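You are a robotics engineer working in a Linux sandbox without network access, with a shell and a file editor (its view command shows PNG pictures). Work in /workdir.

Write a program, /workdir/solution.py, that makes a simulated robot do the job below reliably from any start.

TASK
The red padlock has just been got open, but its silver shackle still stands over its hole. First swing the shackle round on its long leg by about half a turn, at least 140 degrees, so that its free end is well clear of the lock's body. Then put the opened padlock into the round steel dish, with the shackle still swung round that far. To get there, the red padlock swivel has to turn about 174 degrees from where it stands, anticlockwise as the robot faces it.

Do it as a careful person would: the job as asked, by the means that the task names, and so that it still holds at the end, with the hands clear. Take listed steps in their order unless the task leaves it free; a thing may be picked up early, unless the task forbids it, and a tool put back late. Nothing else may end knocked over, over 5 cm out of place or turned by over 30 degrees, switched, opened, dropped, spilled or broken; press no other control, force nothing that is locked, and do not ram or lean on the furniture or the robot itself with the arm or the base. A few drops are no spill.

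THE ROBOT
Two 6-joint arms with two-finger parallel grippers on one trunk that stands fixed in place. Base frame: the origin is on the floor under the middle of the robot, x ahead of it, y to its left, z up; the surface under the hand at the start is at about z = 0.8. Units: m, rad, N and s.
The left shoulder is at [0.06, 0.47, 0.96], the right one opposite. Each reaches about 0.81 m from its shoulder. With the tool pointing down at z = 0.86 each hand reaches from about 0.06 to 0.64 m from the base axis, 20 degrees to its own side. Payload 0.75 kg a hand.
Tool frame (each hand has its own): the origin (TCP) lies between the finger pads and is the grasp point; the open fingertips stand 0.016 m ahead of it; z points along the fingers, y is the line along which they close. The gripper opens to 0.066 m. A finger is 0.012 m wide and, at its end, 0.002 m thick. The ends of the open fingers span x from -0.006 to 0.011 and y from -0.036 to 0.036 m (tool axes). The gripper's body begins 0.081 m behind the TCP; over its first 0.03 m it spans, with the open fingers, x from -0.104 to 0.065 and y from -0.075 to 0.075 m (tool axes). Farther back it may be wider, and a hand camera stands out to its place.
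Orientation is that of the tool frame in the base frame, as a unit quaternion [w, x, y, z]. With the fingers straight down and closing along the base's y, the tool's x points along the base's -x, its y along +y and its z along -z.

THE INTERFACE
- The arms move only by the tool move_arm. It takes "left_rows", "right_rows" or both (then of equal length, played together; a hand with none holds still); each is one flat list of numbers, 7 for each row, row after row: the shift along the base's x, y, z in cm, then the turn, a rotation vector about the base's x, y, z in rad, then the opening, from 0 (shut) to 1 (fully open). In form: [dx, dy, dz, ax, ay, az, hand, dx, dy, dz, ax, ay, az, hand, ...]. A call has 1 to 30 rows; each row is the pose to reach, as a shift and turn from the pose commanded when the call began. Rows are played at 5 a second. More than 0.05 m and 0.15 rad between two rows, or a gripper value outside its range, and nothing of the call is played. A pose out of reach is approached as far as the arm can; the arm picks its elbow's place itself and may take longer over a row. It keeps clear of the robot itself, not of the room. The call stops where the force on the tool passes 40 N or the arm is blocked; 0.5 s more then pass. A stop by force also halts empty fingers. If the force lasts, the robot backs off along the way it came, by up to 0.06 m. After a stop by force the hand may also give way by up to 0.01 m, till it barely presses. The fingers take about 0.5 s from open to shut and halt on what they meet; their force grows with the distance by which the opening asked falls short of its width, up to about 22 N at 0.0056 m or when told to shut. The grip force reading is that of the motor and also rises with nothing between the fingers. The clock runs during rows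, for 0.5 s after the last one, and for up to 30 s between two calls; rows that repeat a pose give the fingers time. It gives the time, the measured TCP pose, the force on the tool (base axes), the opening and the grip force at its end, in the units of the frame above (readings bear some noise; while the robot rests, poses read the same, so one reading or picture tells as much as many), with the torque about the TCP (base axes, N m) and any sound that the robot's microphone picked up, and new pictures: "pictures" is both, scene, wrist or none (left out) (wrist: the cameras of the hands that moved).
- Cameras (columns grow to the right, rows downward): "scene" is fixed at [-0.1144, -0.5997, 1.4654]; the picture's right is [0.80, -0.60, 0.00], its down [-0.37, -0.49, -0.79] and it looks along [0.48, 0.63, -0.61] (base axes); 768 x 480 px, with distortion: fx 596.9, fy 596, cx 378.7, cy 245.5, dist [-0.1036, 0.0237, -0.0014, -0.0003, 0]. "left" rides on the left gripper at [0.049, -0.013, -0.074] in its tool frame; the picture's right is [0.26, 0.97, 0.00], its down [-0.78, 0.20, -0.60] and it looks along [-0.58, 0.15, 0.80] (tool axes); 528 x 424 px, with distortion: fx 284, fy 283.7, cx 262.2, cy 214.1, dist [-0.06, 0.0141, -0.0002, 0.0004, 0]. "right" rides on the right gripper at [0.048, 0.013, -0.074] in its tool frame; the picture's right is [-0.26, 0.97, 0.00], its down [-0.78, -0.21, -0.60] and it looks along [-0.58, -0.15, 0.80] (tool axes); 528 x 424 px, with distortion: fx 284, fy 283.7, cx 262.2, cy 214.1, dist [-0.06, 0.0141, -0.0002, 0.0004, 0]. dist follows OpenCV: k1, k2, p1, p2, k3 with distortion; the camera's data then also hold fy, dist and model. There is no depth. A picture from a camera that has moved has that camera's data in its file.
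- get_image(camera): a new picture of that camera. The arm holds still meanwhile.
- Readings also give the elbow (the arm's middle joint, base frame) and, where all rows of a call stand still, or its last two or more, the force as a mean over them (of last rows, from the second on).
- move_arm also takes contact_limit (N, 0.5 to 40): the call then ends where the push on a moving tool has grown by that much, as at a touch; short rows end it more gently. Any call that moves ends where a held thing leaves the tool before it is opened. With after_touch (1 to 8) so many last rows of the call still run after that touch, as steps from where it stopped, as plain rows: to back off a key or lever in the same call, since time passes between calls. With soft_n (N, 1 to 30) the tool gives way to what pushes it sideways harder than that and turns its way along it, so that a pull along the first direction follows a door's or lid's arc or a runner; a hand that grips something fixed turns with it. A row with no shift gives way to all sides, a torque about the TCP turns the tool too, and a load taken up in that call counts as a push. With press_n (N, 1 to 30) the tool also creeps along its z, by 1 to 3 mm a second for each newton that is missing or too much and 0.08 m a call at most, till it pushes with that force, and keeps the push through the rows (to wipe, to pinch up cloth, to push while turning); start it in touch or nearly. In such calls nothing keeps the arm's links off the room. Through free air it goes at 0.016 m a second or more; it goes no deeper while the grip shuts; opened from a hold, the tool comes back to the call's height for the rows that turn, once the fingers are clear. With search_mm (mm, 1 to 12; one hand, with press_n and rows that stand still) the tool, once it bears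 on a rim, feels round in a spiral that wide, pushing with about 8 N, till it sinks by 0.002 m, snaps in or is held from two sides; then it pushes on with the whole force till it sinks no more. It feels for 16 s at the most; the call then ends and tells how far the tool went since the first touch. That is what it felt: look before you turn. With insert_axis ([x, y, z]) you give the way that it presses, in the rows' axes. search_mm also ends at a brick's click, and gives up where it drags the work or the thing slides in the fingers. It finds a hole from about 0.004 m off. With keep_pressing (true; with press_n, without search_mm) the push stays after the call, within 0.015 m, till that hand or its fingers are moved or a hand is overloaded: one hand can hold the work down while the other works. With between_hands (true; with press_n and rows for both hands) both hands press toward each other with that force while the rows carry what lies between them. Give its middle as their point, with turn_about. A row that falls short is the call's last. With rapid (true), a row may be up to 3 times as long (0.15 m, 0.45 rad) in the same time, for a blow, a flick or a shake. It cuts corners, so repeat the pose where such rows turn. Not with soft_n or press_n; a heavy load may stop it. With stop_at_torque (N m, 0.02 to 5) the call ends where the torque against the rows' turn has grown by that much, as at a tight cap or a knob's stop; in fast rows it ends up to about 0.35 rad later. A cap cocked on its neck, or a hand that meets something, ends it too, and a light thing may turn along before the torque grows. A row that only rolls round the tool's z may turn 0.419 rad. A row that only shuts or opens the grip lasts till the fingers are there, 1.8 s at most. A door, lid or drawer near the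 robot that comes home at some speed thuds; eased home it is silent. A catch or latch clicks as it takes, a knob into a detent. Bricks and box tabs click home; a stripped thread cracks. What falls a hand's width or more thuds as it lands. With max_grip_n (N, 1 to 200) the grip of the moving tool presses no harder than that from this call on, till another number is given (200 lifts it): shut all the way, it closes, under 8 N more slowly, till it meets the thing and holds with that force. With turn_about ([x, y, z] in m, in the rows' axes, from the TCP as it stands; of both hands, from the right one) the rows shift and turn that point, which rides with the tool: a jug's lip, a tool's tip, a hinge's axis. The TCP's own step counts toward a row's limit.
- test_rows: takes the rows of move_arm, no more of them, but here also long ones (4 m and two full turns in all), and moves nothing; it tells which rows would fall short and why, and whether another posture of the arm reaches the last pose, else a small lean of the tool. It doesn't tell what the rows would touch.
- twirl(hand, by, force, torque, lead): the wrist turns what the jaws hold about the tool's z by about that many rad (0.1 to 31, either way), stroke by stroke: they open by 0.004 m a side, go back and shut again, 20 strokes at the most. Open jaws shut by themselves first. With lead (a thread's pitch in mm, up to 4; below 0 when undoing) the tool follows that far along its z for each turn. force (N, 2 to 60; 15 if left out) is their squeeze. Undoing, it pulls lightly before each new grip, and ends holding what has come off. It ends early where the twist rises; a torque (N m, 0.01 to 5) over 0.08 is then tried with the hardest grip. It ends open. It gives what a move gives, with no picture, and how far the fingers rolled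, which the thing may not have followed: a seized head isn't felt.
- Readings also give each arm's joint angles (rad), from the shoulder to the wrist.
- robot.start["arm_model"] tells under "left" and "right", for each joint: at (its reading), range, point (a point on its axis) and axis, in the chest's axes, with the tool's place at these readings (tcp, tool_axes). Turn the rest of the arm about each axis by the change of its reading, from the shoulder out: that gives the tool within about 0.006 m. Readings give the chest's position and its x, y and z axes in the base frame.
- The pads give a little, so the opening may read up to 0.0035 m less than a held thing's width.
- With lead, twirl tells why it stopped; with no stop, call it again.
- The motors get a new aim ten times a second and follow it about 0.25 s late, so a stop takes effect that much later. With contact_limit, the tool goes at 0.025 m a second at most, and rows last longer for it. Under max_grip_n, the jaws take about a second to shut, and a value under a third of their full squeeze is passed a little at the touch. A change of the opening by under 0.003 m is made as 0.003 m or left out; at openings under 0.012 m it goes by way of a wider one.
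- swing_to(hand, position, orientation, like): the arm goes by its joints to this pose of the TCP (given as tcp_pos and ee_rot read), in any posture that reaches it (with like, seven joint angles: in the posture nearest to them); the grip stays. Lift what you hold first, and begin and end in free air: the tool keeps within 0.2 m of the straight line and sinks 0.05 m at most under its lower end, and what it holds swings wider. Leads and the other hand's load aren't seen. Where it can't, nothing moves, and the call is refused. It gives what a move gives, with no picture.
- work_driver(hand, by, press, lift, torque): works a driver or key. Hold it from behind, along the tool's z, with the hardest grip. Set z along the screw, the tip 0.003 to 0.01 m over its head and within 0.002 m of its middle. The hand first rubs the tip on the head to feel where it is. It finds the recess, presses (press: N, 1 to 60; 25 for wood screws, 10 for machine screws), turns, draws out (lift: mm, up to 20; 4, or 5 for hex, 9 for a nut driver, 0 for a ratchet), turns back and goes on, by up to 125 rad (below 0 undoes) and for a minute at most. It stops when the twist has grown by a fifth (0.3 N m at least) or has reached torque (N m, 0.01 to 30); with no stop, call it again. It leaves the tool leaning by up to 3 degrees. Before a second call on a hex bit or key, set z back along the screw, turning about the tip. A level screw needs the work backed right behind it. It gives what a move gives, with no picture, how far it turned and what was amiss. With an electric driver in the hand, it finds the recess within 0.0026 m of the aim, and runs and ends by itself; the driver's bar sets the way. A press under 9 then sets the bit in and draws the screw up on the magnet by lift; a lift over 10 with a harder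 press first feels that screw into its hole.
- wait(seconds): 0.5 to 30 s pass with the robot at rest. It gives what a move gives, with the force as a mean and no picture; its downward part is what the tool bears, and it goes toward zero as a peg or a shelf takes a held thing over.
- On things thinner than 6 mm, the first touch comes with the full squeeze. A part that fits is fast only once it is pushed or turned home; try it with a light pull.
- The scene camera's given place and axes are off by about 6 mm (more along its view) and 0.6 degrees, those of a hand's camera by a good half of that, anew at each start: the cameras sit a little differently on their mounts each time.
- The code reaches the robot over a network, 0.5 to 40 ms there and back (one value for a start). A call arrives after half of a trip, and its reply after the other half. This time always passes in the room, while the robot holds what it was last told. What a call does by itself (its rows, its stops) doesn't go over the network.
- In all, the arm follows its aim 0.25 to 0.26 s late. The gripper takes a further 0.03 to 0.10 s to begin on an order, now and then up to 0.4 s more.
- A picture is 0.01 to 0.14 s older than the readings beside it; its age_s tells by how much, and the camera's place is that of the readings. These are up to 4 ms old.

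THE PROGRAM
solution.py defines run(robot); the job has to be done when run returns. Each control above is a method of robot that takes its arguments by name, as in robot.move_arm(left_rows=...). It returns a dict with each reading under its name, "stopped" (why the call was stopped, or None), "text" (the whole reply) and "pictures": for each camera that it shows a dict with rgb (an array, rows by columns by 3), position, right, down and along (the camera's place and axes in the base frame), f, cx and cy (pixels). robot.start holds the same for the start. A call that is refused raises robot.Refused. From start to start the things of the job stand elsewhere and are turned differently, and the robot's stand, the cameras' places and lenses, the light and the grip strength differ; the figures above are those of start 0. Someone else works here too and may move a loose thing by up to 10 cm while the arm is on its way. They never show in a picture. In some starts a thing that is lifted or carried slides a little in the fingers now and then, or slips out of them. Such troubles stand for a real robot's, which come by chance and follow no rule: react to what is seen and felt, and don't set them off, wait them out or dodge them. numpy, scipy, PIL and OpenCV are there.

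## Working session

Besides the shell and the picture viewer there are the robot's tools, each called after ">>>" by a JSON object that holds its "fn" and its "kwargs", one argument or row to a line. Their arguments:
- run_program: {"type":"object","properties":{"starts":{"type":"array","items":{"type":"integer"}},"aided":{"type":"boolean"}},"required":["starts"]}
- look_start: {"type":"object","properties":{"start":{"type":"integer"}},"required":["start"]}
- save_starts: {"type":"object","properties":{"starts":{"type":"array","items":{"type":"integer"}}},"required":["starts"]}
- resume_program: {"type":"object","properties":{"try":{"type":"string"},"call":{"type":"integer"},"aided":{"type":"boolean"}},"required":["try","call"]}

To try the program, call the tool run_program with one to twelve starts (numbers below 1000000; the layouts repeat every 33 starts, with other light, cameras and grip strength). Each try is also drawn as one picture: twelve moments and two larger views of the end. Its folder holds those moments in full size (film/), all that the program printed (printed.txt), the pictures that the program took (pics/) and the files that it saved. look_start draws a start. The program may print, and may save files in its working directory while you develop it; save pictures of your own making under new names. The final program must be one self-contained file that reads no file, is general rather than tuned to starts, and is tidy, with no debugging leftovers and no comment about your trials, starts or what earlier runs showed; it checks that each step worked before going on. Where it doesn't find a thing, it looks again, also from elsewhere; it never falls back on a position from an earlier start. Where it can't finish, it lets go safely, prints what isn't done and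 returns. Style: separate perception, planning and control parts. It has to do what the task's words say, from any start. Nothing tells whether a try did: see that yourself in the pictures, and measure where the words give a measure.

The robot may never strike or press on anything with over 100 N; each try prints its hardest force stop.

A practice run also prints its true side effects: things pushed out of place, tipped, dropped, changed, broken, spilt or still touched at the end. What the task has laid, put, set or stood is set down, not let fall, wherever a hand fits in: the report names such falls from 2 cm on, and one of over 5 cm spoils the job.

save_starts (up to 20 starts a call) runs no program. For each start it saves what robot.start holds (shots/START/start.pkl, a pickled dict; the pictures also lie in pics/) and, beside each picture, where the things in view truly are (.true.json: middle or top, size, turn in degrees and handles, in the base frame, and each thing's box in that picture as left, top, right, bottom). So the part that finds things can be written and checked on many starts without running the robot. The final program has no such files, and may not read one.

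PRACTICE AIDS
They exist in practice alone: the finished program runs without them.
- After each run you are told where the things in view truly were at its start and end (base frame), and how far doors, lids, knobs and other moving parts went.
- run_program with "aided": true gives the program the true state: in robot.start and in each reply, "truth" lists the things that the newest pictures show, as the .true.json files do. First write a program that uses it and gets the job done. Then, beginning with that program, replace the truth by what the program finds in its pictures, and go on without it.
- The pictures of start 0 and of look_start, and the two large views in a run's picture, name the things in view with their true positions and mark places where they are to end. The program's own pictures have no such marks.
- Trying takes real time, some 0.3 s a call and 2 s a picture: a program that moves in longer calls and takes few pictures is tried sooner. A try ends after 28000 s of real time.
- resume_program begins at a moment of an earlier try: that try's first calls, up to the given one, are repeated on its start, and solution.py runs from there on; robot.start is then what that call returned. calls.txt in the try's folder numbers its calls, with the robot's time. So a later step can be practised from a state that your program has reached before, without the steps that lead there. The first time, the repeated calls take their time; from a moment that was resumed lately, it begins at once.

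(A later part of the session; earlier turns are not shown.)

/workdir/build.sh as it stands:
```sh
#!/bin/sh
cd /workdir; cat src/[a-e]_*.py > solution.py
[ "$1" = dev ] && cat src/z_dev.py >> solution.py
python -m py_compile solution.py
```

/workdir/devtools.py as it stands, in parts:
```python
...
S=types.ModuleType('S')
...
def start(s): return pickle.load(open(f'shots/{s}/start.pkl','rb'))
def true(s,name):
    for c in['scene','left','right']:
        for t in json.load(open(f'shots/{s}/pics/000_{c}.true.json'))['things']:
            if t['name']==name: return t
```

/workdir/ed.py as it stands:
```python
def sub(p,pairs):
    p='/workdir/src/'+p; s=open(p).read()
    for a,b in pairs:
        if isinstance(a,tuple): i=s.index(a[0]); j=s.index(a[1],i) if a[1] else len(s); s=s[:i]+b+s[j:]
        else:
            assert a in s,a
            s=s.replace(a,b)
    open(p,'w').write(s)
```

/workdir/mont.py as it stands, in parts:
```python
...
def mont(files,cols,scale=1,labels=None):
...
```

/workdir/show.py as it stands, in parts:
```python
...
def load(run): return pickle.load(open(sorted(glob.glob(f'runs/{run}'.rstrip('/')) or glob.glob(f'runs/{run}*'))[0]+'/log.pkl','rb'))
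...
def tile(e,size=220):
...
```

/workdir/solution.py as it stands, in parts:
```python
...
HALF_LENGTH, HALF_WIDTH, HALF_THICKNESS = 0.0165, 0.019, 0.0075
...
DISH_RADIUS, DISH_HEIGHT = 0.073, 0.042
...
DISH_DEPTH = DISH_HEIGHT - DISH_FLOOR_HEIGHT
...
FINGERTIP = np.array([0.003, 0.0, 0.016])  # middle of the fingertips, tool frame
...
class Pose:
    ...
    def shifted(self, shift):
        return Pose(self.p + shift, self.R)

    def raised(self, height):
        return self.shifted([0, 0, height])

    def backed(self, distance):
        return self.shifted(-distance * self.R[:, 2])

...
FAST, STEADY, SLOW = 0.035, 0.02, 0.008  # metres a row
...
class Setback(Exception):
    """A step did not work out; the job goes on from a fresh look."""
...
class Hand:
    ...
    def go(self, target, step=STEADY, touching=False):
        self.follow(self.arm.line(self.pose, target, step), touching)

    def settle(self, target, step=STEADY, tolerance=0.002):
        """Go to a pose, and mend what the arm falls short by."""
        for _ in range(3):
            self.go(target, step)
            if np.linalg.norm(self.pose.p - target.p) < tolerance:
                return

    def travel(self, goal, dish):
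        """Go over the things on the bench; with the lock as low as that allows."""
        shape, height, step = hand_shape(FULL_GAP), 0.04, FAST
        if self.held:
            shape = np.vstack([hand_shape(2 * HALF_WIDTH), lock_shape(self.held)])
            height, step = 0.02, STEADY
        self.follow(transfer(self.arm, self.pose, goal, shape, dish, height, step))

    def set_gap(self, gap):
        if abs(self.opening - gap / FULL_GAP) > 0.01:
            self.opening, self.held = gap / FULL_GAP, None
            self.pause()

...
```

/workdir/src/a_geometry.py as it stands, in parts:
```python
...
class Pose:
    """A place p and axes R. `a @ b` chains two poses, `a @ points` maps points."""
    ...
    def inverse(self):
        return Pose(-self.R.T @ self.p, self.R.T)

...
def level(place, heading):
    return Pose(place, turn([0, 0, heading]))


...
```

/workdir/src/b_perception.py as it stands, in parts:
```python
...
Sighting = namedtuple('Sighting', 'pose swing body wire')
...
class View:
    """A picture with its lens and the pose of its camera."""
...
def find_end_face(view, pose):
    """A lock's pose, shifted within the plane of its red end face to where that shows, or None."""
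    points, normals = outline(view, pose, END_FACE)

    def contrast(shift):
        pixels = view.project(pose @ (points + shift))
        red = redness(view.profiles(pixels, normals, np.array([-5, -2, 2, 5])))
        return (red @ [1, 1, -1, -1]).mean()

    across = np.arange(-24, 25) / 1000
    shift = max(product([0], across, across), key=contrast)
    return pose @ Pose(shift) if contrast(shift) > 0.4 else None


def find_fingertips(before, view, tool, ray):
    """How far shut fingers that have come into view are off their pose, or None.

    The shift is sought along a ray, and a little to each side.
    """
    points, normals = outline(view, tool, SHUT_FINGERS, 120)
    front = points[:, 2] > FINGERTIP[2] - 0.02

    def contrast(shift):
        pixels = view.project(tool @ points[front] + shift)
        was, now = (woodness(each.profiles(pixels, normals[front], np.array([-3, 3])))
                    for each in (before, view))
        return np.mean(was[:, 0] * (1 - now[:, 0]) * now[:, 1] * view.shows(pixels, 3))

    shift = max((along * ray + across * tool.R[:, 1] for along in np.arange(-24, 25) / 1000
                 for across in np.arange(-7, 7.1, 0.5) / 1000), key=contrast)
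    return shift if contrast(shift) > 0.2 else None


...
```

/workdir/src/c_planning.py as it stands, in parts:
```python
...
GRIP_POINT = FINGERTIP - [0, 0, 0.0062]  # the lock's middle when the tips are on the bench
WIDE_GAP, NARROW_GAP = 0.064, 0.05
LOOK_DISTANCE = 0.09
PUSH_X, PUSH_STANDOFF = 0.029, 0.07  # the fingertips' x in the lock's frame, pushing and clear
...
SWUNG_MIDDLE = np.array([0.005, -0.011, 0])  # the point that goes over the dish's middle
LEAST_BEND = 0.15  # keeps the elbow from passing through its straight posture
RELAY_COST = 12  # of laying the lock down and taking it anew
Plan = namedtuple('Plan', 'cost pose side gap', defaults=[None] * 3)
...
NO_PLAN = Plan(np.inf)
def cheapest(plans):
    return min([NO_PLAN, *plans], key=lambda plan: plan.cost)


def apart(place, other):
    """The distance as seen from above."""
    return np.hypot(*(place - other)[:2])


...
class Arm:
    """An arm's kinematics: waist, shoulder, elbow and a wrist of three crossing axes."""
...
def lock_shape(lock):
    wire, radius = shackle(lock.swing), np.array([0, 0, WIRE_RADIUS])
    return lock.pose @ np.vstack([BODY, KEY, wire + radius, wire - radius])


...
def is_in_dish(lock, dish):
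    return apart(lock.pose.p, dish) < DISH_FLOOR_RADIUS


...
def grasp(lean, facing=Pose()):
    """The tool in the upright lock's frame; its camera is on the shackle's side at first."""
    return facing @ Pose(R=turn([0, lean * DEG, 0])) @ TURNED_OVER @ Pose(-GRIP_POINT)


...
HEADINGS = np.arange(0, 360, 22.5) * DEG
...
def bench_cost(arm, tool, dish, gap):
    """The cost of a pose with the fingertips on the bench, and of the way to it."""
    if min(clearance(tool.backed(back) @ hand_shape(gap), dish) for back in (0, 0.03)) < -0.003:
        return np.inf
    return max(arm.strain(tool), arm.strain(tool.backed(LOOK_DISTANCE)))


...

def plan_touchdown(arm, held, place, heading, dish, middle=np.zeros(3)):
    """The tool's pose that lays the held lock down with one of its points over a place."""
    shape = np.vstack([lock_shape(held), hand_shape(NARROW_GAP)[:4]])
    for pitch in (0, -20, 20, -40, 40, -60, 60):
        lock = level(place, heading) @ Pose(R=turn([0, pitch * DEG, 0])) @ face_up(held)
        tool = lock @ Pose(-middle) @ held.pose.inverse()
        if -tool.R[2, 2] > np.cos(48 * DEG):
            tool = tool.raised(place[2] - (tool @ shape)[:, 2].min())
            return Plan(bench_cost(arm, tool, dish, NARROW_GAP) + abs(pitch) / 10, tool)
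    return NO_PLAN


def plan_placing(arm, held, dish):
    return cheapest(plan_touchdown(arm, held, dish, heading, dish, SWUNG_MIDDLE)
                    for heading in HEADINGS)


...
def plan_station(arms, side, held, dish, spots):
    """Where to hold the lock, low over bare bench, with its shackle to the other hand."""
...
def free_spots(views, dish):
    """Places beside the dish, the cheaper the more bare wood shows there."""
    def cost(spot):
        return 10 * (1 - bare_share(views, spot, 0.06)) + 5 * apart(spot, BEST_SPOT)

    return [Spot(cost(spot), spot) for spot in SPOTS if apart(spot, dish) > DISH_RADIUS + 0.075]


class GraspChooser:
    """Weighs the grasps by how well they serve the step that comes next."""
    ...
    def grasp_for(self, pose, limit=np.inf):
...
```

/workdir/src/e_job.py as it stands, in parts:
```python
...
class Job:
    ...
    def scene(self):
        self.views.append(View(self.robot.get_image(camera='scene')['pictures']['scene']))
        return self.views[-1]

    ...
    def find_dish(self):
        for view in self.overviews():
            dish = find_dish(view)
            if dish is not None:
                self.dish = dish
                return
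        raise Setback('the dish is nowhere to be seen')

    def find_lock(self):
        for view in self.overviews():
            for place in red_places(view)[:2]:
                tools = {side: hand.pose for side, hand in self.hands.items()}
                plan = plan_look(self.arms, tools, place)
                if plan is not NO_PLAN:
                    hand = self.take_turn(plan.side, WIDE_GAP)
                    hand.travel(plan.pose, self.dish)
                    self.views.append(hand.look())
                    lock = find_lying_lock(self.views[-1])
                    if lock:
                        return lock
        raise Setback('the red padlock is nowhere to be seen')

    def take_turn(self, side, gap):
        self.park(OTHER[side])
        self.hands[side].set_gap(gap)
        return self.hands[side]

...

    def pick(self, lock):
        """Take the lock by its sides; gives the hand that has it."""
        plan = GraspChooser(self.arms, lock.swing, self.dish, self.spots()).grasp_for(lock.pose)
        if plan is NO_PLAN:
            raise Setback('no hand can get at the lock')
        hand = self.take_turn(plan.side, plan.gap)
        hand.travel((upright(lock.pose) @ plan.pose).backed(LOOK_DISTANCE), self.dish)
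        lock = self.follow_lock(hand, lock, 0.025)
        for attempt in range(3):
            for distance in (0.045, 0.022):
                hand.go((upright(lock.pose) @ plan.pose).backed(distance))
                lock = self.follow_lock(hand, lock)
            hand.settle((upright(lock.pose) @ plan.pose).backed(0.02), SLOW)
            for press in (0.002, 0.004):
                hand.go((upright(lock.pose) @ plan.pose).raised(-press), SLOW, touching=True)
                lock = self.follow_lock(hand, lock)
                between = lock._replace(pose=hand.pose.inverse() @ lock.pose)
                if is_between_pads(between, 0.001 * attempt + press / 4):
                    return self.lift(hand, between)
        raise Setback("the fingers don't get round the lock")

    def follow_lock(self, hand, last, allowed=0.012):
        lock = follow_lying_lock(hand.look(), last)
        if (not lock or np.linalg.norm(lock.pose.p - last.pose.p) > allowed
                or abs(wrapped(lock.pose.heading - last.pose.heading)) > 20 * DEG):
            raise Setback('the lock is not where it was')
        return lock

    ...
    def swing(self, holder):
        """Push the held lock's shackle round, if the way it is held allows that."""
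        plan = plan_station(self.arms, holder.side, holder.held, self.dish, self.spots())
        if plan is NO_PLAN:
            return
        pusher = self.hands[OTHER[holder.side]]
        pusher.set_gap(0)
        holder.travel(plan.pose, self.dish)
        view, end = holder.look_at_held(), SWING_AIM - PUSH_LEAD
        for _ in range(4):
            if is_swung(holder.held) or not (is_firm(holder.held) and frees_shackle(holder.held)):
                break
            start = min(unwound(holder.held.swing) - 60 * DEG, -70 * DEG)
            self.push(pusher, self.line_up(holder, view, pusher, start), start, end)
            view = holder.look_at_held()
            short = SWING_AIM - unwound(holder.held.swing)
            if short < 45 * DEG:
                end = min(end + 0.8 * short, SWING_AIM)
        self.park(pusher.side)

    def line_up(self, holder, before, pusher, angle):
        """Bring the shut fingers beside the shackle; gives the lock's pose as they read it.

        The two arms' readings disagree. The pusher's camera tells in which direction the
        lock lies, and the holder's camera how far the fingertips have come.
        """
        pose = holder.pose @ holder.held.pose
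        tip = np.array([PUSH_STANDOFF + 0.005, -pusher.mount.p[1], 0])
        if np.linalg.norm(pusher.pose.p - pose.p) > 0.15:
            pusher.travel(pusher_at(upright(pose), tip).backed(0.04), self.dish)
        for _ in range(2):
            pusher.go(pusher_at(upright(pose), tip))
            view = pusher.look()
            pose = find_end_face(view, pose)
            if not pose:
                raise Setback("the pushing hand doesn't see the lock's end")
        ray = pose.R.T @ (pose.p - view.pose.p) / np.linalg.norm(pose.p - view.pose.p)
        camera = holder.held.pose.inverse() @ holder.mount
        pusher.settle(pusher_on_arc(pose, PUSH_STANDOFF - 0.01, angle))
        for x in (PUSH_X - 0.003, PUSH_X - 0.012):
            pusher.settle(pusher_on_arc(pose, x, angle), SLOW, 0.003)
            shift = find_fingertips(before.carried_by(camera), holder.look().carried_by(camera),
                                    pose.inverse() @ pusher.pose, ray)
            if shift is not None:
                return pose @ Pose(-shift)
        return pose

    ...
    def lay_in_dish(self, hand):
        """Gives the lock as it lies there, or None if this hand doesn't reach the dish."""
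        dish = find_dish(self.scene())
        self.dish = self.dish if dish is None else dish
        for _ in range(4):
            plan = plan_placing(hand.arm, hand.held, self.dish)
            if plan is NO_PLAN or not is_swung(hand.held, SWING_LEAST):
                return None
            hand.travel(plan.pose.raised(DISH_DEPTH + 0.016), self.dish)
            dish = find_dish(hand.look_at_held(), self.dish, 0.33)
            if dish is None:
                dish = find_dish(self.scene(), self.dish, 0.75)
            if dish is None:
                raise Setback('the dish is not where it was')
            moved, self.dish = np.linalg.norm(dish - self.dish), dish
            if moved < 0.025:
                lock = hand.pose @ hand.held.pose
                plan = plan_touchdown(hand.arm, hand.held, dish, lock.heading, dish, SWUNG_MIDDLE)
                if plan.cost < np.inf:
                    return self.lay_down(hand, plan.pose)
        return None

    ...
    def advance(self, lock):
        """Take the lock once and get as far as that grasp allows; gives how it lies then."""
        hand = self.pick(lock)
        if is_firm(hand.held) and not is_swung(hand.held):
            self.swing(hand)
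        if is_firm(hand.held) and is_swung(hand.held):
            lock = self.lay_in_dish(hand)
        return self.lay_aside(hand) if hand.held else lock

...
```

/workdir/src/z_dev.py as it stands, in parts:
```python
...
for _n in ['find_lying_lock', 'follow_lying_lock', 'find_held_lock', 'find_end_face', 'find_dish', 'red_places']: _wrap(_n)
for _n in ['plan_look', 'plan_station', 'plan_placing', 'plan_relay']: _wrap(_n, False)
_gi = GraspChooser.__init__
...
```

>>> {"fn": "run_program", "kwargs": {
  "starts": [27,60,57,62,93,61]
}}

```text
start 27: the program ran to its end; ended at 96 s after 56 calls; force stops 0; side effects: none; picture: runs/017_start27/film.png
truly, at the start (base frame, m): red padlock middle [0.389, 0.0, 0.808], turned -90.0 degrees; steel parts dish middle [0.345, -0.317, 0.821], turned 105.0 degrees; red padlock shackle middle [0.354, 0.001, 0.807], slid to 0.008 (shut 0.0, open 0.008); red padlock key middle [0.407, 0.0, 0.808], turned -90.0 degrees; blue padlock shackle middle [0.582, 0.029, 0.809], slid to 0.0001 (shut 0.0, open 0.009); blue padlock middle [0.612, 0.042, 0.809], turned -65.0 degrees; twenty-two millimetre spanner middle [0.488, -0.239, 0.804], turned -88.0 degrees; blue padlock key middle [0.631, 0.05, 0.809], turned -65.0 degrees; twenty-four millimetre spanner middle [0.496, -0.515, 0.805], turned 91.0 degrees; small padlock shackle middle [0.646, -0.332, 0.844], slid to 0.0001 (shut 0.0, open 0.008); small padlock middle [0.646, -0.332, 0.816], turned 145.0 degrees
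truly, at the end (base frame, m): red padlock middle [0.347, -0.306, 0.822], turned 70.0 degrees; steel parts dish middle [0.345, -0.317, 0.821], turned 105.0 degrees; red padlock key middle [0.33, -0.3, 0.822], turned 70.0 degrees; red padlock shackle middle [0.372, -0.342, 0.821], slid to 0.008 (shut 0.0, open 0.008); vice jaw middle [0.57, 0.42, 0.87], slid to -0.0 (shut 0.0, open 0.08); twenty-two millimetre spanner middle [0.488, -0.239, 0.804], turned -88.0 degrees; twenty-four millimetre spanner middle [0.496, -0.515, 0.805], turned 91.0 degrees; vice screw bar middle [0.57, 0.495, 0.846], turned to -0.0 degrees (shut 0.0, open 200.0); small padlock shackle middle [0.646, -0.332, 0.844], slid to 0.0001 (shut 0.0, open 0.008); small padlock middle [0.646, -0.332, 0.816], turned 145.0 degrees
truly, parts that move: red padlock shackle slides from 0 (shut) to 8 (open) mm: 8 at the start, 8 to 8 on the way, 8 at the end; blue padlock shackle slides from 0 (shut) to 9 (open) mm: 0.1 at the start, 0.1 to 0.1 on the way, 0.1 at the end; small padlock shackle slides from 0 (shut) to 8 (open) mm: 0.1 at the start, 0.1 to 0.1 on the way, 0.1 at the end; vice jaw slides from 0 (shut) to 80 (open) mm: -0 at the start, -0 to -0 on the way, -0 at the end; vice screw bar turns from 0 (shut) to 200 (open) degrees: -0 at the start, -0 to -0 on the way, -0 at the end
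Done: the opened padlock lies in the dish.

start 60: the program ran to its end; ended at 119 s after 74 calls; force stops 0; side effects: none; picture: runs/017_start60/film.png
truly, at the start (base frame, m): red padlock middle [0.389, 0.0, 0.808], turned -91.0 degrees; steel parts dish middle [0.345, -0.317, 0.821], turned 105.0 degrees; red padlock shackle middle [0.354, 0.001, 0.807], slid to 0.008 (shut 0.0, open 0.008); red padlock key middle [0.407, 0.0, 0.808], turned -91.0 degrees; twenty-two millimetre spanner middle [0.488, -0.239, 0.804], turned -88.0 degrees; blue padlock shackle middle [0.582, 0.029, 0.809], slid to 0.0001 (shut 0.0, open 0.009); small padlock shackle middle [0.646, -0.332, 0.844], slid to 0.0001 (shut 0.0, open 0.008); twenty-four millimetre spanner middle [0.496, -0.515, 0.805], turned 91.0 degrees; blue padlock middle [0.612, 0.042, 0.809], turned -65.0 degrees; small padlock middle [0.646, -0.332, 0.816], turned 145.0 degrees; blue padlock key middle [0.631, 0.05, 0.809], turned -65.0 degrees
truly, at the end (base frame, m): red padlock middle [0.345, -0.307, 0.822], turned 71.0 degrees; steel parts dish middle [0.345, -0.317, 0.821], turned 105.0 degrees; red padlock key middle [0.328, -0.301, 0.822], turned 71.0 degrees; red padlock shackle middle [0.37, -0.342, 0.821], slid to 0.008 (shut 0.0, open 0.008); twenty-two millimetre spanner middle [0.488, -0.239, 0.804], turned -88.0 degrees; twenty-four millimetre spanner middle [0.496, -0.515, 0.805], turned 91.0 degrees; small padlock shackle middle [0.646, -0.332, 0.844], slid to 0.0001 (shut 0.0, open 0.008); small padlock middle [0.646, -0.332, 0.816], turned 145.0 degrees
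truly, parts that move: red padlock shackle slides from 0 (shut) to 8 (open) mm: 8 at the start, 8 to 8 on the way, 8 at the end; blue padlock shackle slides from 0 (shut) to 9 (open) mm: 0.1 at the start, 0.1 to 0.1 on the way, 0.1 at the end; small padlock shackle slides from 0 (shut) to 8 (open) mm: 0.1 at the start, 0.1 to 0.1 on the way, 0.1 at the end; vice jaw slides from 0 (shut) to 80 (open) mm: -0 at the start, -0 to -0 on the way, -0 at the end; big padlock shackle slides from 0 (shut) to 11 (open) mm: 0.1 at the start, 0.1 to 0.1 on the way, 0.1 at the end
Looking again, as the lock slipped out of the fingers.
Done: the opened padlock lies in the dish.

start 57: the program ran to its end; ended at 94 s after 53 calls; force stops 0; side effects: none; picture: runs/017_start57/film.png
truly, at the start (base frame, m): red padlock middle [0.439, 0.0, 0.808], turned -90.0 degrees; steel parts dish middle [0.356, -0.354, 0.821], turned -141.0 degrees; red padlock shackle middle [0.404, 0.001, 0.807], slid to 0.008 (shut 0.0, open 0.008); red padlock key middle [0.457, 0.0, 0.808], turned -90.0 degrees; twenty-two millimetre spanner middle [0.538, -0.239, 0.804], turned -88.0 degrees; blue padlock shackle middle [0.632, 0.029, 0.809], slid to 0.0001 (shut 0.0, open 0.009)
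truly, at the end (base frame, m): red padlock middle [0.357, -0.341, 0.822], turned 66.0 degrees; steel parts dish middle [0.356, -0.354, 0.821], turned -141.0 degrees; red padlock key middle [0.341, -0.334, 0.822], turned 66.0 degrees; red padlock shackle middle [0.379, -0.379, 0.821], slid to 0.008 (shut 0.0, open 0.008); twenty-two millimetre spanner middle [0.538, -0.239, 0.804], turned -88.0 degrees; vice jaw middle [0.62, 0.42, 0.87], slid to -0.0 (shut 0.0, open 0.08); twenty-four millimetre spanner middle [0.546, -0.515, 0.805], turned 91.0 degrees; vice screw bar middle [0.62, 0.495, 0.846], turned to -0.0 degrees (shut 0.0, open 200.0)
truly, parts that move: red padlock shackle slides from 0 (shut) to 8 (open) mm: 8 at the start, 8 to 8 on the way, 8 at the end; blue padlock shackle slides from 0 (shut) to 9 (open) mm: 0.1 at the start, 0.1 to 0.1 on the way, 0.1 at the end; vice jaw slides from 0 (shut) to 80 (open) mm: -0 at the start, -0 to -0 on the way, -0 at the end; vice screw bar turns from 0 (shut) to 200 (open) degrees: -0 at the start, -0 to -0 on the way, -0 at the end; small padlock shackle slides from 0 (shut) to 8 (open) mm: 0.1 at the start, 0.1 to 0.1 on the way, 0.1 at the end
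Done: the opened padlock lies in the dish.

start 62: the program ran to its end; ended at 124 s after 83 calls; force stops 0; side effects: none; picture: runs/017_start62/film.png
truly, at the start (base frame, m): red padlock middle [0.439, 0.0, 0.808], turned -91.0 degrees; steel parts dish middle [0.31, -0.33, 0.821], turned 94.0 degrees; red padlock shackle middle [0.404, 0.001, 0.807], slid to 0.008 (shut 0.0, open 0.008); red padlock key middle [0.457, 0.0, 0.808], turned -91.0 degrees; twenty-two millimetre spanner middle [0.538, -0.239, 0.804], turned -88.0 degrees; blue padlock shackle middle [0.632, 0.029, 0.809], slid to 0.0001 (shut 0.0, open 0.009); twenty-four millimetre spanner middle [0.546, -0.515, 0.805], turned 91.0 degrees; small padlock shackle middle [0.696, -0.332, 0.844], slid to 0.0001 (shut 0.0, open 0.008)
truly, at the end (base frame, m): red padlock middle [0.314, -0.337, 0.822], turned -67.0 degrees; steel parts dish middle [0.31, -0.33, 0.821], turned 94.0 degrees; red padlock shackle middle [0.272, -0.327, 0.821], slid to 0.008 (shut 0.0, open 0.008); red padlock key middle [0.331, -0.33, 0.822], turned -67.0 degrees; twenty-two millimetre spanner middle [0.538, -0.239, 0.804], turned -88.0 degrees; twenty-four millimetre spanner middle [0.546, -0.515, 0.805], turned 91.0 degrees; vice jaw middle [0.62, 0.42, 0.87], slid to -0.0 (shut 0.0, open 0.08)
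truly, parts that move: red padlock shackle slides from 0 (shut) to 8 (open) mm: 8 at the start, 8 to 8 on the way, 8 at the end; blue padlock shackle slides from 0 (shut) to 9 (open) mm: 0.1 at the start, 0.1 to 0.1 on the way, 0.1 at the end; small padlock shackle slides from 0 (shut) to 8 (open) mm: 0.1 at the start, 0.1 to 0.1 on the way, 0.1 at the end; vice jaw slides from 0 (shut) to 80 (open) mm: -0 at the start, -0 to -0 on the way, -0 at the end
Looking again, as the lock slipped out of the fingers.
Looking again, as the lock is not where it was.
Done: the opened padlock lies in the dish.

start 93: the program ran to its end; ended at 110 s after 65 calls; force stops 0; side effects: none; picture: runs/017_start93/film.png
truly, at the start (base frame, m): red padlock middle [0.389, 0.0, 0.808], turned -91.0 degrees; steel parts dish middle [0.345, -0.317, 0.821], turned 105.0 degrees; red padlock shackle middle [0.354, 0.001, 0.807], slid to 0.008 (shut 0.0, open 0.008); red padlock key middle [0.407, 0.0, 0.808], turned -91.0 degrees; blue padlock shackle middle [0.582, 0.029, 0.809], slid to 0.0001 (shut 0.0, open 0.009); blue padlock middle [0.612, 0.042, 0.809], turned -65.0 degrees; blue padlock key middle [0.631, 0.05, 0.809], turned -65.0 degrees; twenty-two millimetre spanner middle [0.488, -0.239, 0.804], turned -88.0 degrees; vice jaw middle [0.57, 0.42, 0.87], slid to -0.0 (shut 0.0, open 0.08)
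truly, at the end (base frame, m): red padlock middle [0.346, -0.308, 0.822], turned 71.0 degrees; steel parts dish middle [0.345, -0.317, 0.821], turned 105.0 degrees; red padlock key middle [0.329, -0.302, 0.822], turned 71.0 degrees; red padlock shackle middle [0.371, -0.343, 0.821], slid to 0.008 (shut 0.0, open 0.008); twenty-two millimetre spanner middle [0.488, -0.239, 0.804], turned -88.0 degrees; vice jaw middle [0.57, 0.42, 0.87], slid to -0.0 (shut 0.0, open 0.08); twenty-four millimetre spanner middle [0.496, -0.515, 0.805], turned 91.0 degrees; vice screw bar middle [0.57, 0.495, 0.846], turned to -0.0 degrees (shut 0.0, open 200.0); small padlock shackle middle [0.646, -0.332, 0.844], slid to 0.0001 (shut 0.0, open 0.008); small padlock middle [0.646, -0.332, 0.816], turned 145.0 degrees
truly, parts that move: red padlock shackle slides from 0 (shut) to 8 (open) mm: 8 at the start, 8 to 8 on the way, 8 at the end; blue padlock shackle slides from 0 (shut) to 9 (open) mm: 0.1 at the start, 0.1 to 0.1 on the way, 0.1 at the end; vice jaw slides from 0 (shut) to 80 (open) mm: -0 at the start, -0 to -0 on the way, -0 at the end; small padlock shackle slides from 0 (shut) to 8 (open) mm: 0.1 at the start, 0.1 to 0.1 on the way, 0.1 at the end; vice screw bar turns from 0 (shut) to 200 (open) degrees: -0 at the start, -0 to -0 on the way, -0 at the end
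Looking again, as the lock is not where it was.
Done: the opened padlock lies in the dish.

start 61: the program ran to its end; ended at 123 s after 76 calls; force stops 0; side effects: none; picture: runs/017_start61/film.png
truly, at the start (base frame, m): red padlock middle [0.489, 0.05, 0.808], turned -91.0 degrees; steel parts dish middle [0.412, -0.206, 0.821], turned -50.0 degrees; vice screw bar middle [0.67, 0.545, 0.846], turned to -0.0 degrees (shut 0.0, open 200.0); red padlock shackle middle [0.454, 0.051, 0.807], slid to 0.008 (shut 0.0, open 0.008); twenty-two millimetre spanner middle [0.588, -0.189, 0.804], turned -88.0 degrees; vice jaw middle [0.67, 0.47, 0.87], slid to -0.0 (shut 0.0, open 0.08); red padlock key middle [0.507, 0.05, 0.808], turned -91.0 degrees
truly, at the end (base frame, m): red padlock middle [0.424, -0.208, 0.822], turned -43.0 degrees; steel parts dish middle [0.412, -0.206, 0.821], turned -50.0 degrees; red padlock shackle middle [0.381, -0.217, 0.821], slid to 0.008 (shut 0.0, open 0.008); red padlock key middle [0.437, -0.195, 0.822], turned -43.0 degrees; twenty-four millimetre spanner middle [0.596, -0.465, 0.805], turned 91.0 degrees; twenty-two millimetre spanner middle [0.588, -0.189, 0.804], turned -88.0 degrees; vice jaw middle [0.67, 0.47, 0.87], slid to -0.0 (shut 0.0, open 0.08)
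truly, parts that move: vice screw bar turns from 0 (shut) to 200 (open) degrees: -0 at the start, -0 to -0 on the way, -0 at the end; red padlock shackle slides from 0 (shut) to 8 (open) mm: 8 at the start, 8 to 8 on the way, 8 at the end; vice jaw slides from 0 (shut) to 80 (open) mm: -0 at the start, -0 to -0 on the way, -0 at the end; blue padlock shackle slides from 0 (shut) to 9 (open) mm: 0.1 at the start, 0.1 to 0.1 on the way, 0.1 at the end; small padlock shackle slides from 0 (shut) to 8 (open) mm: 0.1 at the start, 0.1 to 0.1 on the way, 0.1 at the end
Done: the opened padlock lies in the dish.
```

```bash
cd /workdir && grep -h CALL runs/017*/trace.txt | cut -c1-330; for s in 62 93; do echo == $s; grep -n -B9 -A9 "not where" runs/017_start$s/trace.txt | cut -c1-200; done; grep -h "lay_down" runs/017*/trace.txt | grep " n2 " | cut -c1-150 | head -30
```

```text
   CALL ['run', 'finish', 'let_go', 'regain_posture'] None [] [ 0.433 -0.286  1.859  0.     1.599  0.435] [ 0.4296 -0.3135  1.8647  0.0004  1.5913  0.4287]
   CALL ['go', '_follow', 'follow', 'play'] stopped in row 4 (right hand): the held thing left the tool; the commanded pose is now the measured one [] [ 1.049  0.817  1.059 -0.26   1.105  1.206] [ 1.0477  0.7699  1.04   -0.2623  1.1108  1.2049]
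   CALL ['travel', '_follow', 'follow', 'play'] stopped in row 20 (left hand): the held thing left the tool; the commanded pose is now the measured one [] [ 1.159  0.672  1.297 -0.325  1.042  1.333] [ 1.165   0.6785  1.3096 -0.3406  1.0245  1.3381]
== 62
47-   [14] find_dish: [ 0.3156 -0.331   0.814 ] (1.9s)
48-   [15] red_places: [array([ 0.3254, -0.0122,  0.8075])] (0.0s)
49-   [16] plan_look: cost 0.4 left None p[268.1 -12.2 912.7] x[-0.87  0.   -0.5 ] z[ 0.5  -0.   -0.87] (0.1s)
50-75 find_lock/travel left n4 p[269. -16. 920.] err[ 0.8 -3.4  7.7][-1.  -0.3  0.2] F[ 1. -2.  5.] gap 0.0638 
51-   [16] find_lying_lock: p[338.7   7.2 810.9] x[-0.94 -0.33  0.  ] z[-0.  0.  1.] phi -179 b 0.89 w 0.91 (0.2s)
52-   grasp cost 0.1 right 0.064 p[-0.4  0.  10.2] x[ 0.97  0.   -0.26] z[-0.26  0.   -0.97]
53-79 park/travel left n14 p[ 298.  358. 1077.] err[-2.1 -1.7  6.7][-0.5  0.6  0.8] F[ 1. -2. -8.] gap 0.0638 
54-84 pick/travel right n14 p[317.  -1. 903.] err[ 0.1 -0.9 -5.5][-0.9  0.7  0. ] F[ -7. -14.  -0.] gap 0.0638 
55-   [17] follow_lying_lock: p[322.2 -12.3 806. ] x[-0.95 -0.3   0.06] z[0.06 0.   1.  ] phi 179 b 0.81 w 0.42 (0.3s)
56:Looking again, as the lock is not where it was.
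57-88 let_go right n10 p[302.  -6. 973.] err[-0.9 -1.3 -8.1][-1.2  0.6 -0. ] F[ 1.  1. -8.] gap 0.0638 
58-   [18] find_dish: [ 0.3156 -0.331   0.814 ] (1.4s)
59-   [19] red_places: [array([ 0.3257, -0.0124,  0.8075])] (0.0s)
60-   [20] plan_look: cost 0.2 right None p[309.2 -19.2 926. ] x[-0.91 -0.38 -0.17] z[ 0.16  0.07 -0.98] (0.0s)
61-91 find_lock/travel right n4 p[312. -18. 928.] err[2.8 0.8 1.8][ 0.2 -0.4  0.1] F[0. 3. 6.] gap 0.0638 
62-   [20] find_lying_lock: p[319.  -10.6 807.7] x[-0.95 -0.3   0.06] z[0.06 0.01 1.  ] phi 174 b 0.80 w 0.69 (0.2s)
63-   grasp cost 0.1 right 0.064 p[-1.6  0.  10.1] x[ 0.99  0.   -0.14] z[-0.14  0.   -0.99]
64-93 pick/travel right n3 p[315. -13. 907.] err[ 0.4  0.3 -0.6][0.1 0.1 0.3] F[ -9. -17.  -2.] gap 0.0638 
65-   [21] follow_lying_lock: p[320.1  -9.5 808. ] x[-0.95 -0.3   0.06] z[0.06 0.01 1.  ] phi 170 b 0.87 w 1.04 (0.1s)
== 93
2-   [1] red_places: [array([ 0.3958, -0.0005,  0.8075])] (0.0s)
3-   [2] plan_look: cost 0.7 left None p[338.5  -0.5 912.7] x[-0.87  0.   -0.5 ] z[ 0.5  -0.   -0.87] (0.1s)
4-5 park/travel right n7 p[ 297. -361. 1070.] err[-3.  -0.7 -0.2][-0.1  0.2  0.3] F[12.  6.  8.] gap 0.0659 
5-8 find_lock/travel left n6 p[338.  -1. 908.] err[-0.5 -0.2 -5. ][0.2 0.3 0.2] F[ 3. -5.  6.] gap 0.0659 
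6-   [2] find_lying_lock: p[387.2 -16.3 810.4] x[-1.    0.07 -0.02] z[-0.02 -0.    1.  ] phi -3 b 0.71 w 0.96 (0.3s)
7-   grasp cost 1.1 right 0.064 p[-0.4  0.  10.2] x[ 0.97  0.   -0.26] z[-0.26  0.   -0.97]
8-12 park/travel left n14 p[ 300.  361. 1070.] err[0.2 0.7 0. ][ 0.5  0.1 -0.1] F[  1.  -1. -10.] gap 0.0659 
9-17 pick/travel right n14 p[364. -15. 906.] err[ 1.4  0.  -1.2][ 0.1  0.2 -0.1] F[-10. -22.  -2.] gap 0.0659 
10-   [3] follow_lying_lock: p[391.4  11.6 811.6] x[-1.    0.06 -0.05] z[-0.06 -0.04  1.  ] phi 1 b 0.84 w 0.84 (0.4s)
11:Looking again, as the lock is not where it was.
12-21 let_go right n10 p[346. -11. 979.] err[-1.8  2.4 -4.8][-0.5  0.4  0.2] F[ 0. -2. -9.] gap 0.0659 
13-   [4] find_dish: [ 0.355  -0.3188  0.814 ] (1.4s)
14-   [5] red_places: [array([ 0.3957, -0.0005,  0.8075])] (0.0s)
15-   [6] plan_look: cost 0.5 right None p[338.4  -0.5 912.7] x[-0.87  0.   -0.5 ] z[ 0.5  -0.   -0.87] (0.0s)
16-25 find_lock/travel right n5 p[339.   0. 914.] err[0.7 0.9 1.4][ 0.3 -0.3 -0.4] F[2. 5. 6.] gap 0.0659 
17-   [6] find_lying_lock: p[388.3  16.1 813. ] x[-1.    0.04 -0.01] z[-0.02 -0.09  1.  ] phi 0 b 0.70 w 0.77 (0.3s)
18-   grasp cost 3.2 right 0.064 p[-0.4  0.  10.2] x[ 0.97  0.   -0.26] z[-0.26  0.   -0.97]
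19-27 pick/travel right n5 p[365.   6. 907.] err[ 1.3 -2.  -2.3][ 0.  -0.3 -0. ] F[-13. -22.  -2.] gap 0.0659 
20-   [7] follow_lying_lock: p[389.3  11.8 810.9] x[-1.    0.05 -0.04] z[-0.05 -0.05  1.  ] phi 6 b 0.84 w 1.04 (0.1s)
83 lay_in_dish/lay_down right n2 p[ 342. -301.  832.] err[ 0.4 -0.2  1.2][-0.  -0.4 -0.4] F[4. 0. 9.] gap 0.037 
81 lay_in_dish/lay_down right n2 p[ 353. -340.  837.] err[-0.1 -0.8  4. ][ 0.   0.1 -0. ] F[-3. -1. 18.] gap 0.037 
105 lay_in_dish/lay_down right n2 p[ 341. -303.  832.] err[-2.2 -0.4  1.4][-0.   0.3  0.2] F[ 1. -0. 11.] gap 0.0372 
77 lay_aside/lay_down left n2 p[372.   0. 828.] err[-1.3  0.5 -1.8][ 0.2 -0.  -0.4] F[ 2. -3.  4.] gap 0.0372 
78 lay_aside/lay_down left n2 p[374.  -1. 818.] err[ 0.1 -0.8  3.2][-0.1 -0.3 -0.1] F[-10.  17.   4.] gap 0.0372 
112 lay_in_dish/lay_down right n2 p[ 427. -201.  834.] err[1.1 0.9 4.4][-0.  -0.1 -0. ] F[ 2. -1. 11.] gap 0.0372 
98 lay_in_dish/lay_down right n2 p[ 343. -301.  834.] err[-1.4 -0.   1. ][-0.1  0.1  0.3] F[ 1.  3. 10.] gap 0.0371 
```

```bash
cd /workdir && cat > t18.py <<'EOF'
from show import *
np.set_printoptions(precision=1,suppress=True,linewidth=200)
for run in sorted(glob.glob('runs/01[3-9]*')+glob.glob('runs/02*')):
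    try: log=pickle.load(open(run+'/log.pkl','rb'))
    except Exception: continue
    o=''
    for e in log:
        if e[0]=='find_end_face':
            o+=' face'+(str((S.Pose(*e[3][0]).inverse()@e[4][0])[1:]*1000) if e[4] is not None else 'NONE')
        if e[0]=='tips': o+=' TIPS'+(str(e[4]*1000) if e[4] is not None else 'NONE')
    print(run[5:],o[:200])
EOF
python t18.py
```

```text
013_start11  face[-7.  0.] face[0. 0.] TIPS[-3.8 -1.5  1.1]
013_start13  face[14. 15.] face[-4. -1.] TIPS[-13.4  -4.8   3.5]
013_start15  face[-1.  2.] face[-2.  1.] TIPS[-3.9 -0.6  1. ]
013_start16  face[-5.  4.] face[ 1. -0.] TIPS[-1.9 -0.3  0.5]
013_start17  face[-8. -7.] face[-1.  0.] TIPS[ 4.7 -1.5 -1.6]
013_start8  face[-6. -2.] face[-2.  0.] TIPS[ 0.9 -6.2 -0.3]
014_start18  face[-20. -14.] face[-3.  1.] TIPSNONE TIPS[13.5 -0.  -3.5]
014_start19  face[-1. -1.] face[0. 1.] TIPS[ 2.8 -1.5 -0.8]
014_start20  face[ 3. -1.] face[0. 0.] TIPS[ 3.9  2.  -0.9]
014_start21  face[-3. -6.] face[0. 0.] TIPS[ 2.9 -0.4 -0.7]
014_start22  face[ 9. -7.] face[1. 0.] TIPSNONE TIPS[10.4  2.2 -3.2]
014_start23  face[2. 2.] face[1. 0.] TIPS[-2.9  0.   0.8]
014_start24  face[-1. -2.] face[0. 0.] TIPS[0.  1.5 0. ]
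014_start25  face[ 3. 11.] face[-1. -1.] TIPS[-8.5 -3.2  2.5]
015_start0  face[ 7. -1.] face[-1.  1.] TIPS[-1.9 -2.7  0.6]
015_start26  face[4. 6.] face[-1.  0.] TIPS[-10.4  -0.2   3.1]
015_start27  faceNONE faceNONE face[-23.  21.] faceNONE faceNONE faceNONE faceNONE faceNONE
015_start28  face[4. 0.] face[0. 0.] TIPS[ 0.9  0.3 -0.3]
015_start29  face[11. 16.] face[-3. -2.] TIPS[-19.2  -4.1   4.6]
015_start30  face[7. 6.] face[-1.  1.] TIPS[-11.4   2.3   3.2]
015_start31  face[-8.  6.] face[0. 1.] TIPS[-3.8 -0.1  1.1]
015_start32  face[3. 3.] face[0. 1.] TIPS[ 1.   0.4 -0.3]
017_start27  face[ 1. -4.] face[ 1. -1.] TIPSNONE TIPSNONE
017_start57  face[ 0. -2.] face[0. 0.] TIPS[-1.9  3.1  0.5]
017_start60  face[ 1. -5.] face[ 1. -1.] TIPSNONE TIPS[12.5 -3.3 -3.2]
017_start61  face[4. 0.] face[0. 0.] TIPS[ 1.   0.9 -0.3]
017_start62  face[10. 17.] face[-2. -2.] TIPS[-19.1  -2.6   5. ]
017_start93  face[ 1. -3.] face[1. 0.] TIPSNONE TIPS[10.5 -2.2 -2.6]
```

```bash
cd /workdir && grep -n "tips\|find_held" runs/017_start27/trace.txt | cut -c1-160; python - <<'EOF'
from show import *
ts=[];lab=[]
for run in ['017_start27','017_start60','017_start93','015_start29','014_start18']:
    for i,e in enumerate(load(run)):
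        if e[0]=='tips': ts.append(tile(e,330)); lab.append(f'{run[4:]} {i}'+(' NONE' if e[4] is None else ''))
cv2.imwrite('v/a.png',mont(ts,4,1,lab))
EOF
```

```text
19:   [7] find_held_lock: p[ 7.7 -0.4  9.7] x[ 0.95 -0.02 -0.3 ] z[-0.3   0.02 -0.95] phi 2 b 0.51 w 0.71 (0.4s)
22:   [8] find_held_lock: p[ 7.5 -0.3  9.7] x[ 0.95 -0.01 -0.32] z[-0.32  0.03 -0.95] phi -1 b 0.69 w 0.71 (0.4s)
31:   [11] find_fingertips None
33:   [12] find_fingertips None
41:   [13] find_held_lock: p[ 8.4 -0.2  9.5] x[ 0.98 -0.   -0.22] z[-0.22  0.05 -0.97] phi 171 b 0.57 w 0.42 (0.3s)
46:   [15] find_held_lock: p[ 7.6 -0.2 10.4] x[ 0.97 -0.   -0.23] z[-0.23  0.05 -0.97] phi 165 b 0.66 w 0.23 (0.4s)
```

View /workdir/v/a.png

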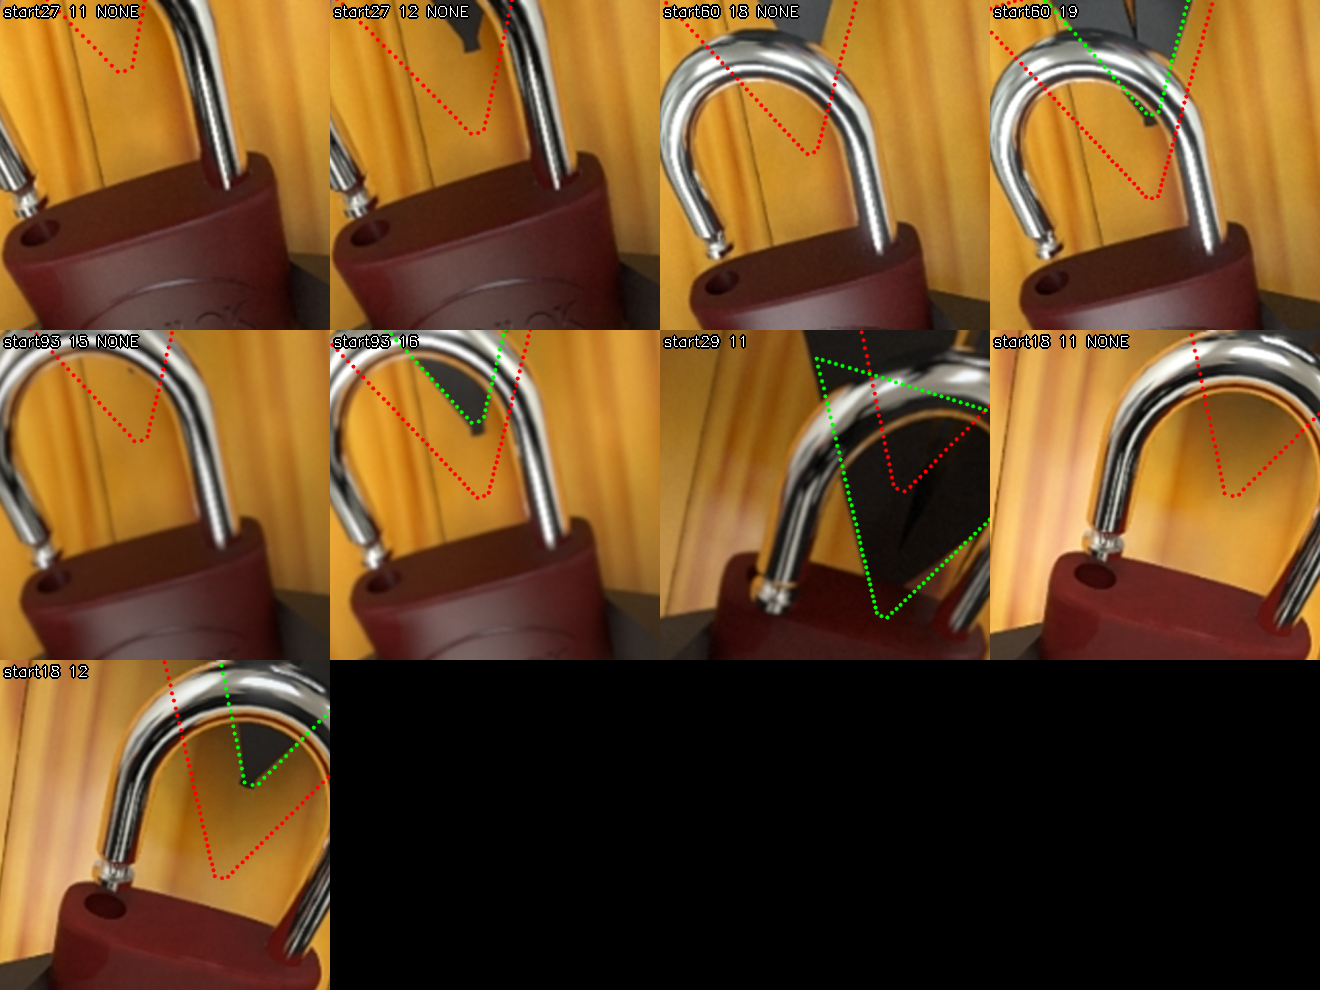

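```bash
cd /workdir && python - <<'EOF'
from ed import sub
sub('b_perception.py',[
("    across = np.arange(-24, 25) / 1000\n","    across = np.arange(-34, 35) / 1000\n"),
("for along in np.arange(-24, 25) / 1000","for along in np.arange(-30, 31) / 1000"),
])
sub('e_job.py',[
("        for x in (PUSH_X - 0.003, PUSH_X - 0.012):\n","        for x in PUSH_X - np.array([0.003, 0.012, 0.021]):\n"),
("lock = self.follow_lock(hand, lock, 0.025)","lock = self.follow_lock(hand, lock, 0.04)"),
("""        dish = find_dish(self.scene())
        self.dish = self.dish if dish is None else dish
        for _ in range(4):""","""        self.check_dish()
        for _ in range(4):"""),
("""    def find_lock(self):""","""    def check_dish(self):
        \"\"\"Note where the dish stands by now, unless an arm hides it.\"\"\"
        dish = find_dish(self.scene())
        if dish is not None:
            self.dish = dish

    def find_lock(self):"""),
("""        plan = plan_station(self.arms, holder.side""","""        self.check_dish()
        plan = plan_station(self.arms, holder.side"""),
])
EOF
./build.sh dev; cat > t19.py <<'EOF'
from devtools import *
rng=np.random.default_rng(0); res={}
for s in range(0,33,3):
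    d=start(s); arms={h:S.Arm(d,h) for h in S.SIDES}
    D=np.r_[true(s,'steel parts dish')['centre'][:2],.814]
    spots=S.free_spots([S.View(p) for p in d['pictures'].values()],D)
    ch=S.GraspChooser(arms,3.1,D,spots)
    for r in (0,.02,.035,.085,.095,.105,.115,.13):
        for k in range(12):
            a=rng.uniform(.3,2.4); lock=S.level(D+[r*np.cos(a),r*np.sin(a),.0075-(.014 if r>.07 else 0)],rng.uniform(0,6.28))
            pts=S.lock_shape(S.Sighting(lock,3.1,1,1)); rr=np.hypot(*(pts-D).T[:2])
            if r>.07 and rr.min()<.064 or r<.07 and rr.max()>.064: continue
            res.setdefault(r,[]).append(ch.grasp_for(lock) is not S.NO_PLAN)
for r in res: print(r,len(res[r]),np.mean(res[r]).round(2))
EOF
python t19.py
```

```text
0 132 1.0
0.02 77 1.0
0.035 24 0.0
0.095 64 0.0
0.105 108 0.26
0.115 119 0.59
0.13 132 0.99
0.085 10 1.0
```

```bash
cd /workdir && python - <<'EOF'
from ed import sub
sub('c_planning.py',[
("def plan_touchdown(",'''def way_clear(lock, dish):
    """The shift that takes a lock away from the dish's wall, on whichever side it lies."""
    out = (lock.pose.p - dish) * [1, 1, 0]
    return -out if is_in_dish(lock, dish) else out * (CLEAR_OF_DISH / np.linalg.norm(out) - 1)


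def plan_drag(arms, lock, dish):
    """The hand, and its pose from the lock's middle, that set shut fingertips on the lock."""
    def cost(side, pose):
        return max(bench_cost(arms[side], pose.shifted(lock.pose.p + shift), dish, 0)
                   for shift in (0, way_clear(lock, dish)))

    top = [0, 0, HALF_THICKNESS + FINGERTIP[2] - GRIP_POINT[2]]
    return cheapest(Plan(cost(side, pose) + lean / 15, pose, side)
                    for side, heading, lean in product(arms, HEADINGS, (0, 15, 30))
                    for pose in [level(top, heading) @ grasp(lean)])


def plan_touchdown('''),
("LEAST_BEND =","CLEAR_OF_DISH = DISH_RADIUS + 0.075  # from its middle; leaves the fingers room round the lock\nLEAST_BEND ="),
("apart(spot, dish) > DISH_RADIUS + 0.075","apart(spot, dish) > CLEAR_OF_DISH"),
])
sub('e_job.py',[
('''    def pick(self, lock):
        """Take the lock by its sides; gives the hand that has it."""
        plan = GraspChooser(self.arms, lock.swing, self.dish, self.spots()).grasp_for(lock.pose)
        if plan is NO_PLAN:
            raise Setback('no hand can get at the lock')
''','''    def drag_clear(self, lock):
        """Draw the lock away from the dish's wall under the shut fingertips."""
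        plan = plan_drag(self.arms, lock, self.dish)
        if plan is NO_PLAN:
            raise Setback('no hand can get at the lock')
        hand = self.take_turn(plan.side, WIDE_GAP)
        hand.travel(plan.pose.shifted(lock.pose.p).backed(LOOK_DISTANCE), self.dish)
        lock = self.follow_lock(hand, lock, 0.04)
        hand.go(plan.pose.shifted(lock.pose.p).backed(0.045))
        lock = self.follow_lock(hand, lock)
        tool = plan.pose.shifted(lock.pose.p)
        hand.set_gap(0)
        hand.settle(tool.backed(0.015), SLOW)
        for shift in (0, way_clear(lock, self.dish)):
            hand.go(tool.raised(-0.004).shifted(shift), SLOW, touching=True)

    def pick(self, lock, plan):
        """Take the lock by its sides; gives the hand that has it."""
'''),
('''        hand = self.pick(lock)
''','''        plan = GraspChooser(self.arms, lock.swing, self.dish, self.spots()).grasp_for(lock.pose)
        if plan is NO_PLAN:
            self.drag_clear(lock)
            return None
        hand = self.pick(lock, plan)
'''),
('''gives how it lies then."""''','''gives how it lies, if seen."""'''),
])
EOF
sed -i "s/'plan_look', 'plan_station'/'plan_look', 'plan_drag', 'plan_station'/" src/z_dev.py
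cat > src/zz_drop.py <<'EOF'

# ---- harness: let go of the lock near the rim once ----
_lid = Job.lay_in_dish
def _drop(s, hand):
    plan = plan_placing(hand.arm, hand.held, s.dish)
    if getattr(s, 'dropped', False) or plan is NO_PLAN: return _lid(s, hand)
    s.dropped = True
    rng = np.random.default_rng(int(s.robot.start['pictures']['scene']['rgb'].sum()))
    r = rng.uniform(0.06, 0.11); out = (hand.pose.p - s.dish) * [1, 1, 0]; out /= np.linalg.norm(out)
    hand.travel(plan.pose.raised(DISH_DEPTH + 0.02).shifted(r * out), s.dish)
    hand.set_gap(WIDE_GAP)
    raise Setback(f'the harness let go at r {r:.3f}')
Job.lay_in_dish = _drop
EOF
./build.sh dev; cat src/zz_drop.py >> solution.py; awk 'length>100 {print FILENAME": "FNR": "length}' src/[a-e]*.py
```

```text
(no output)
```

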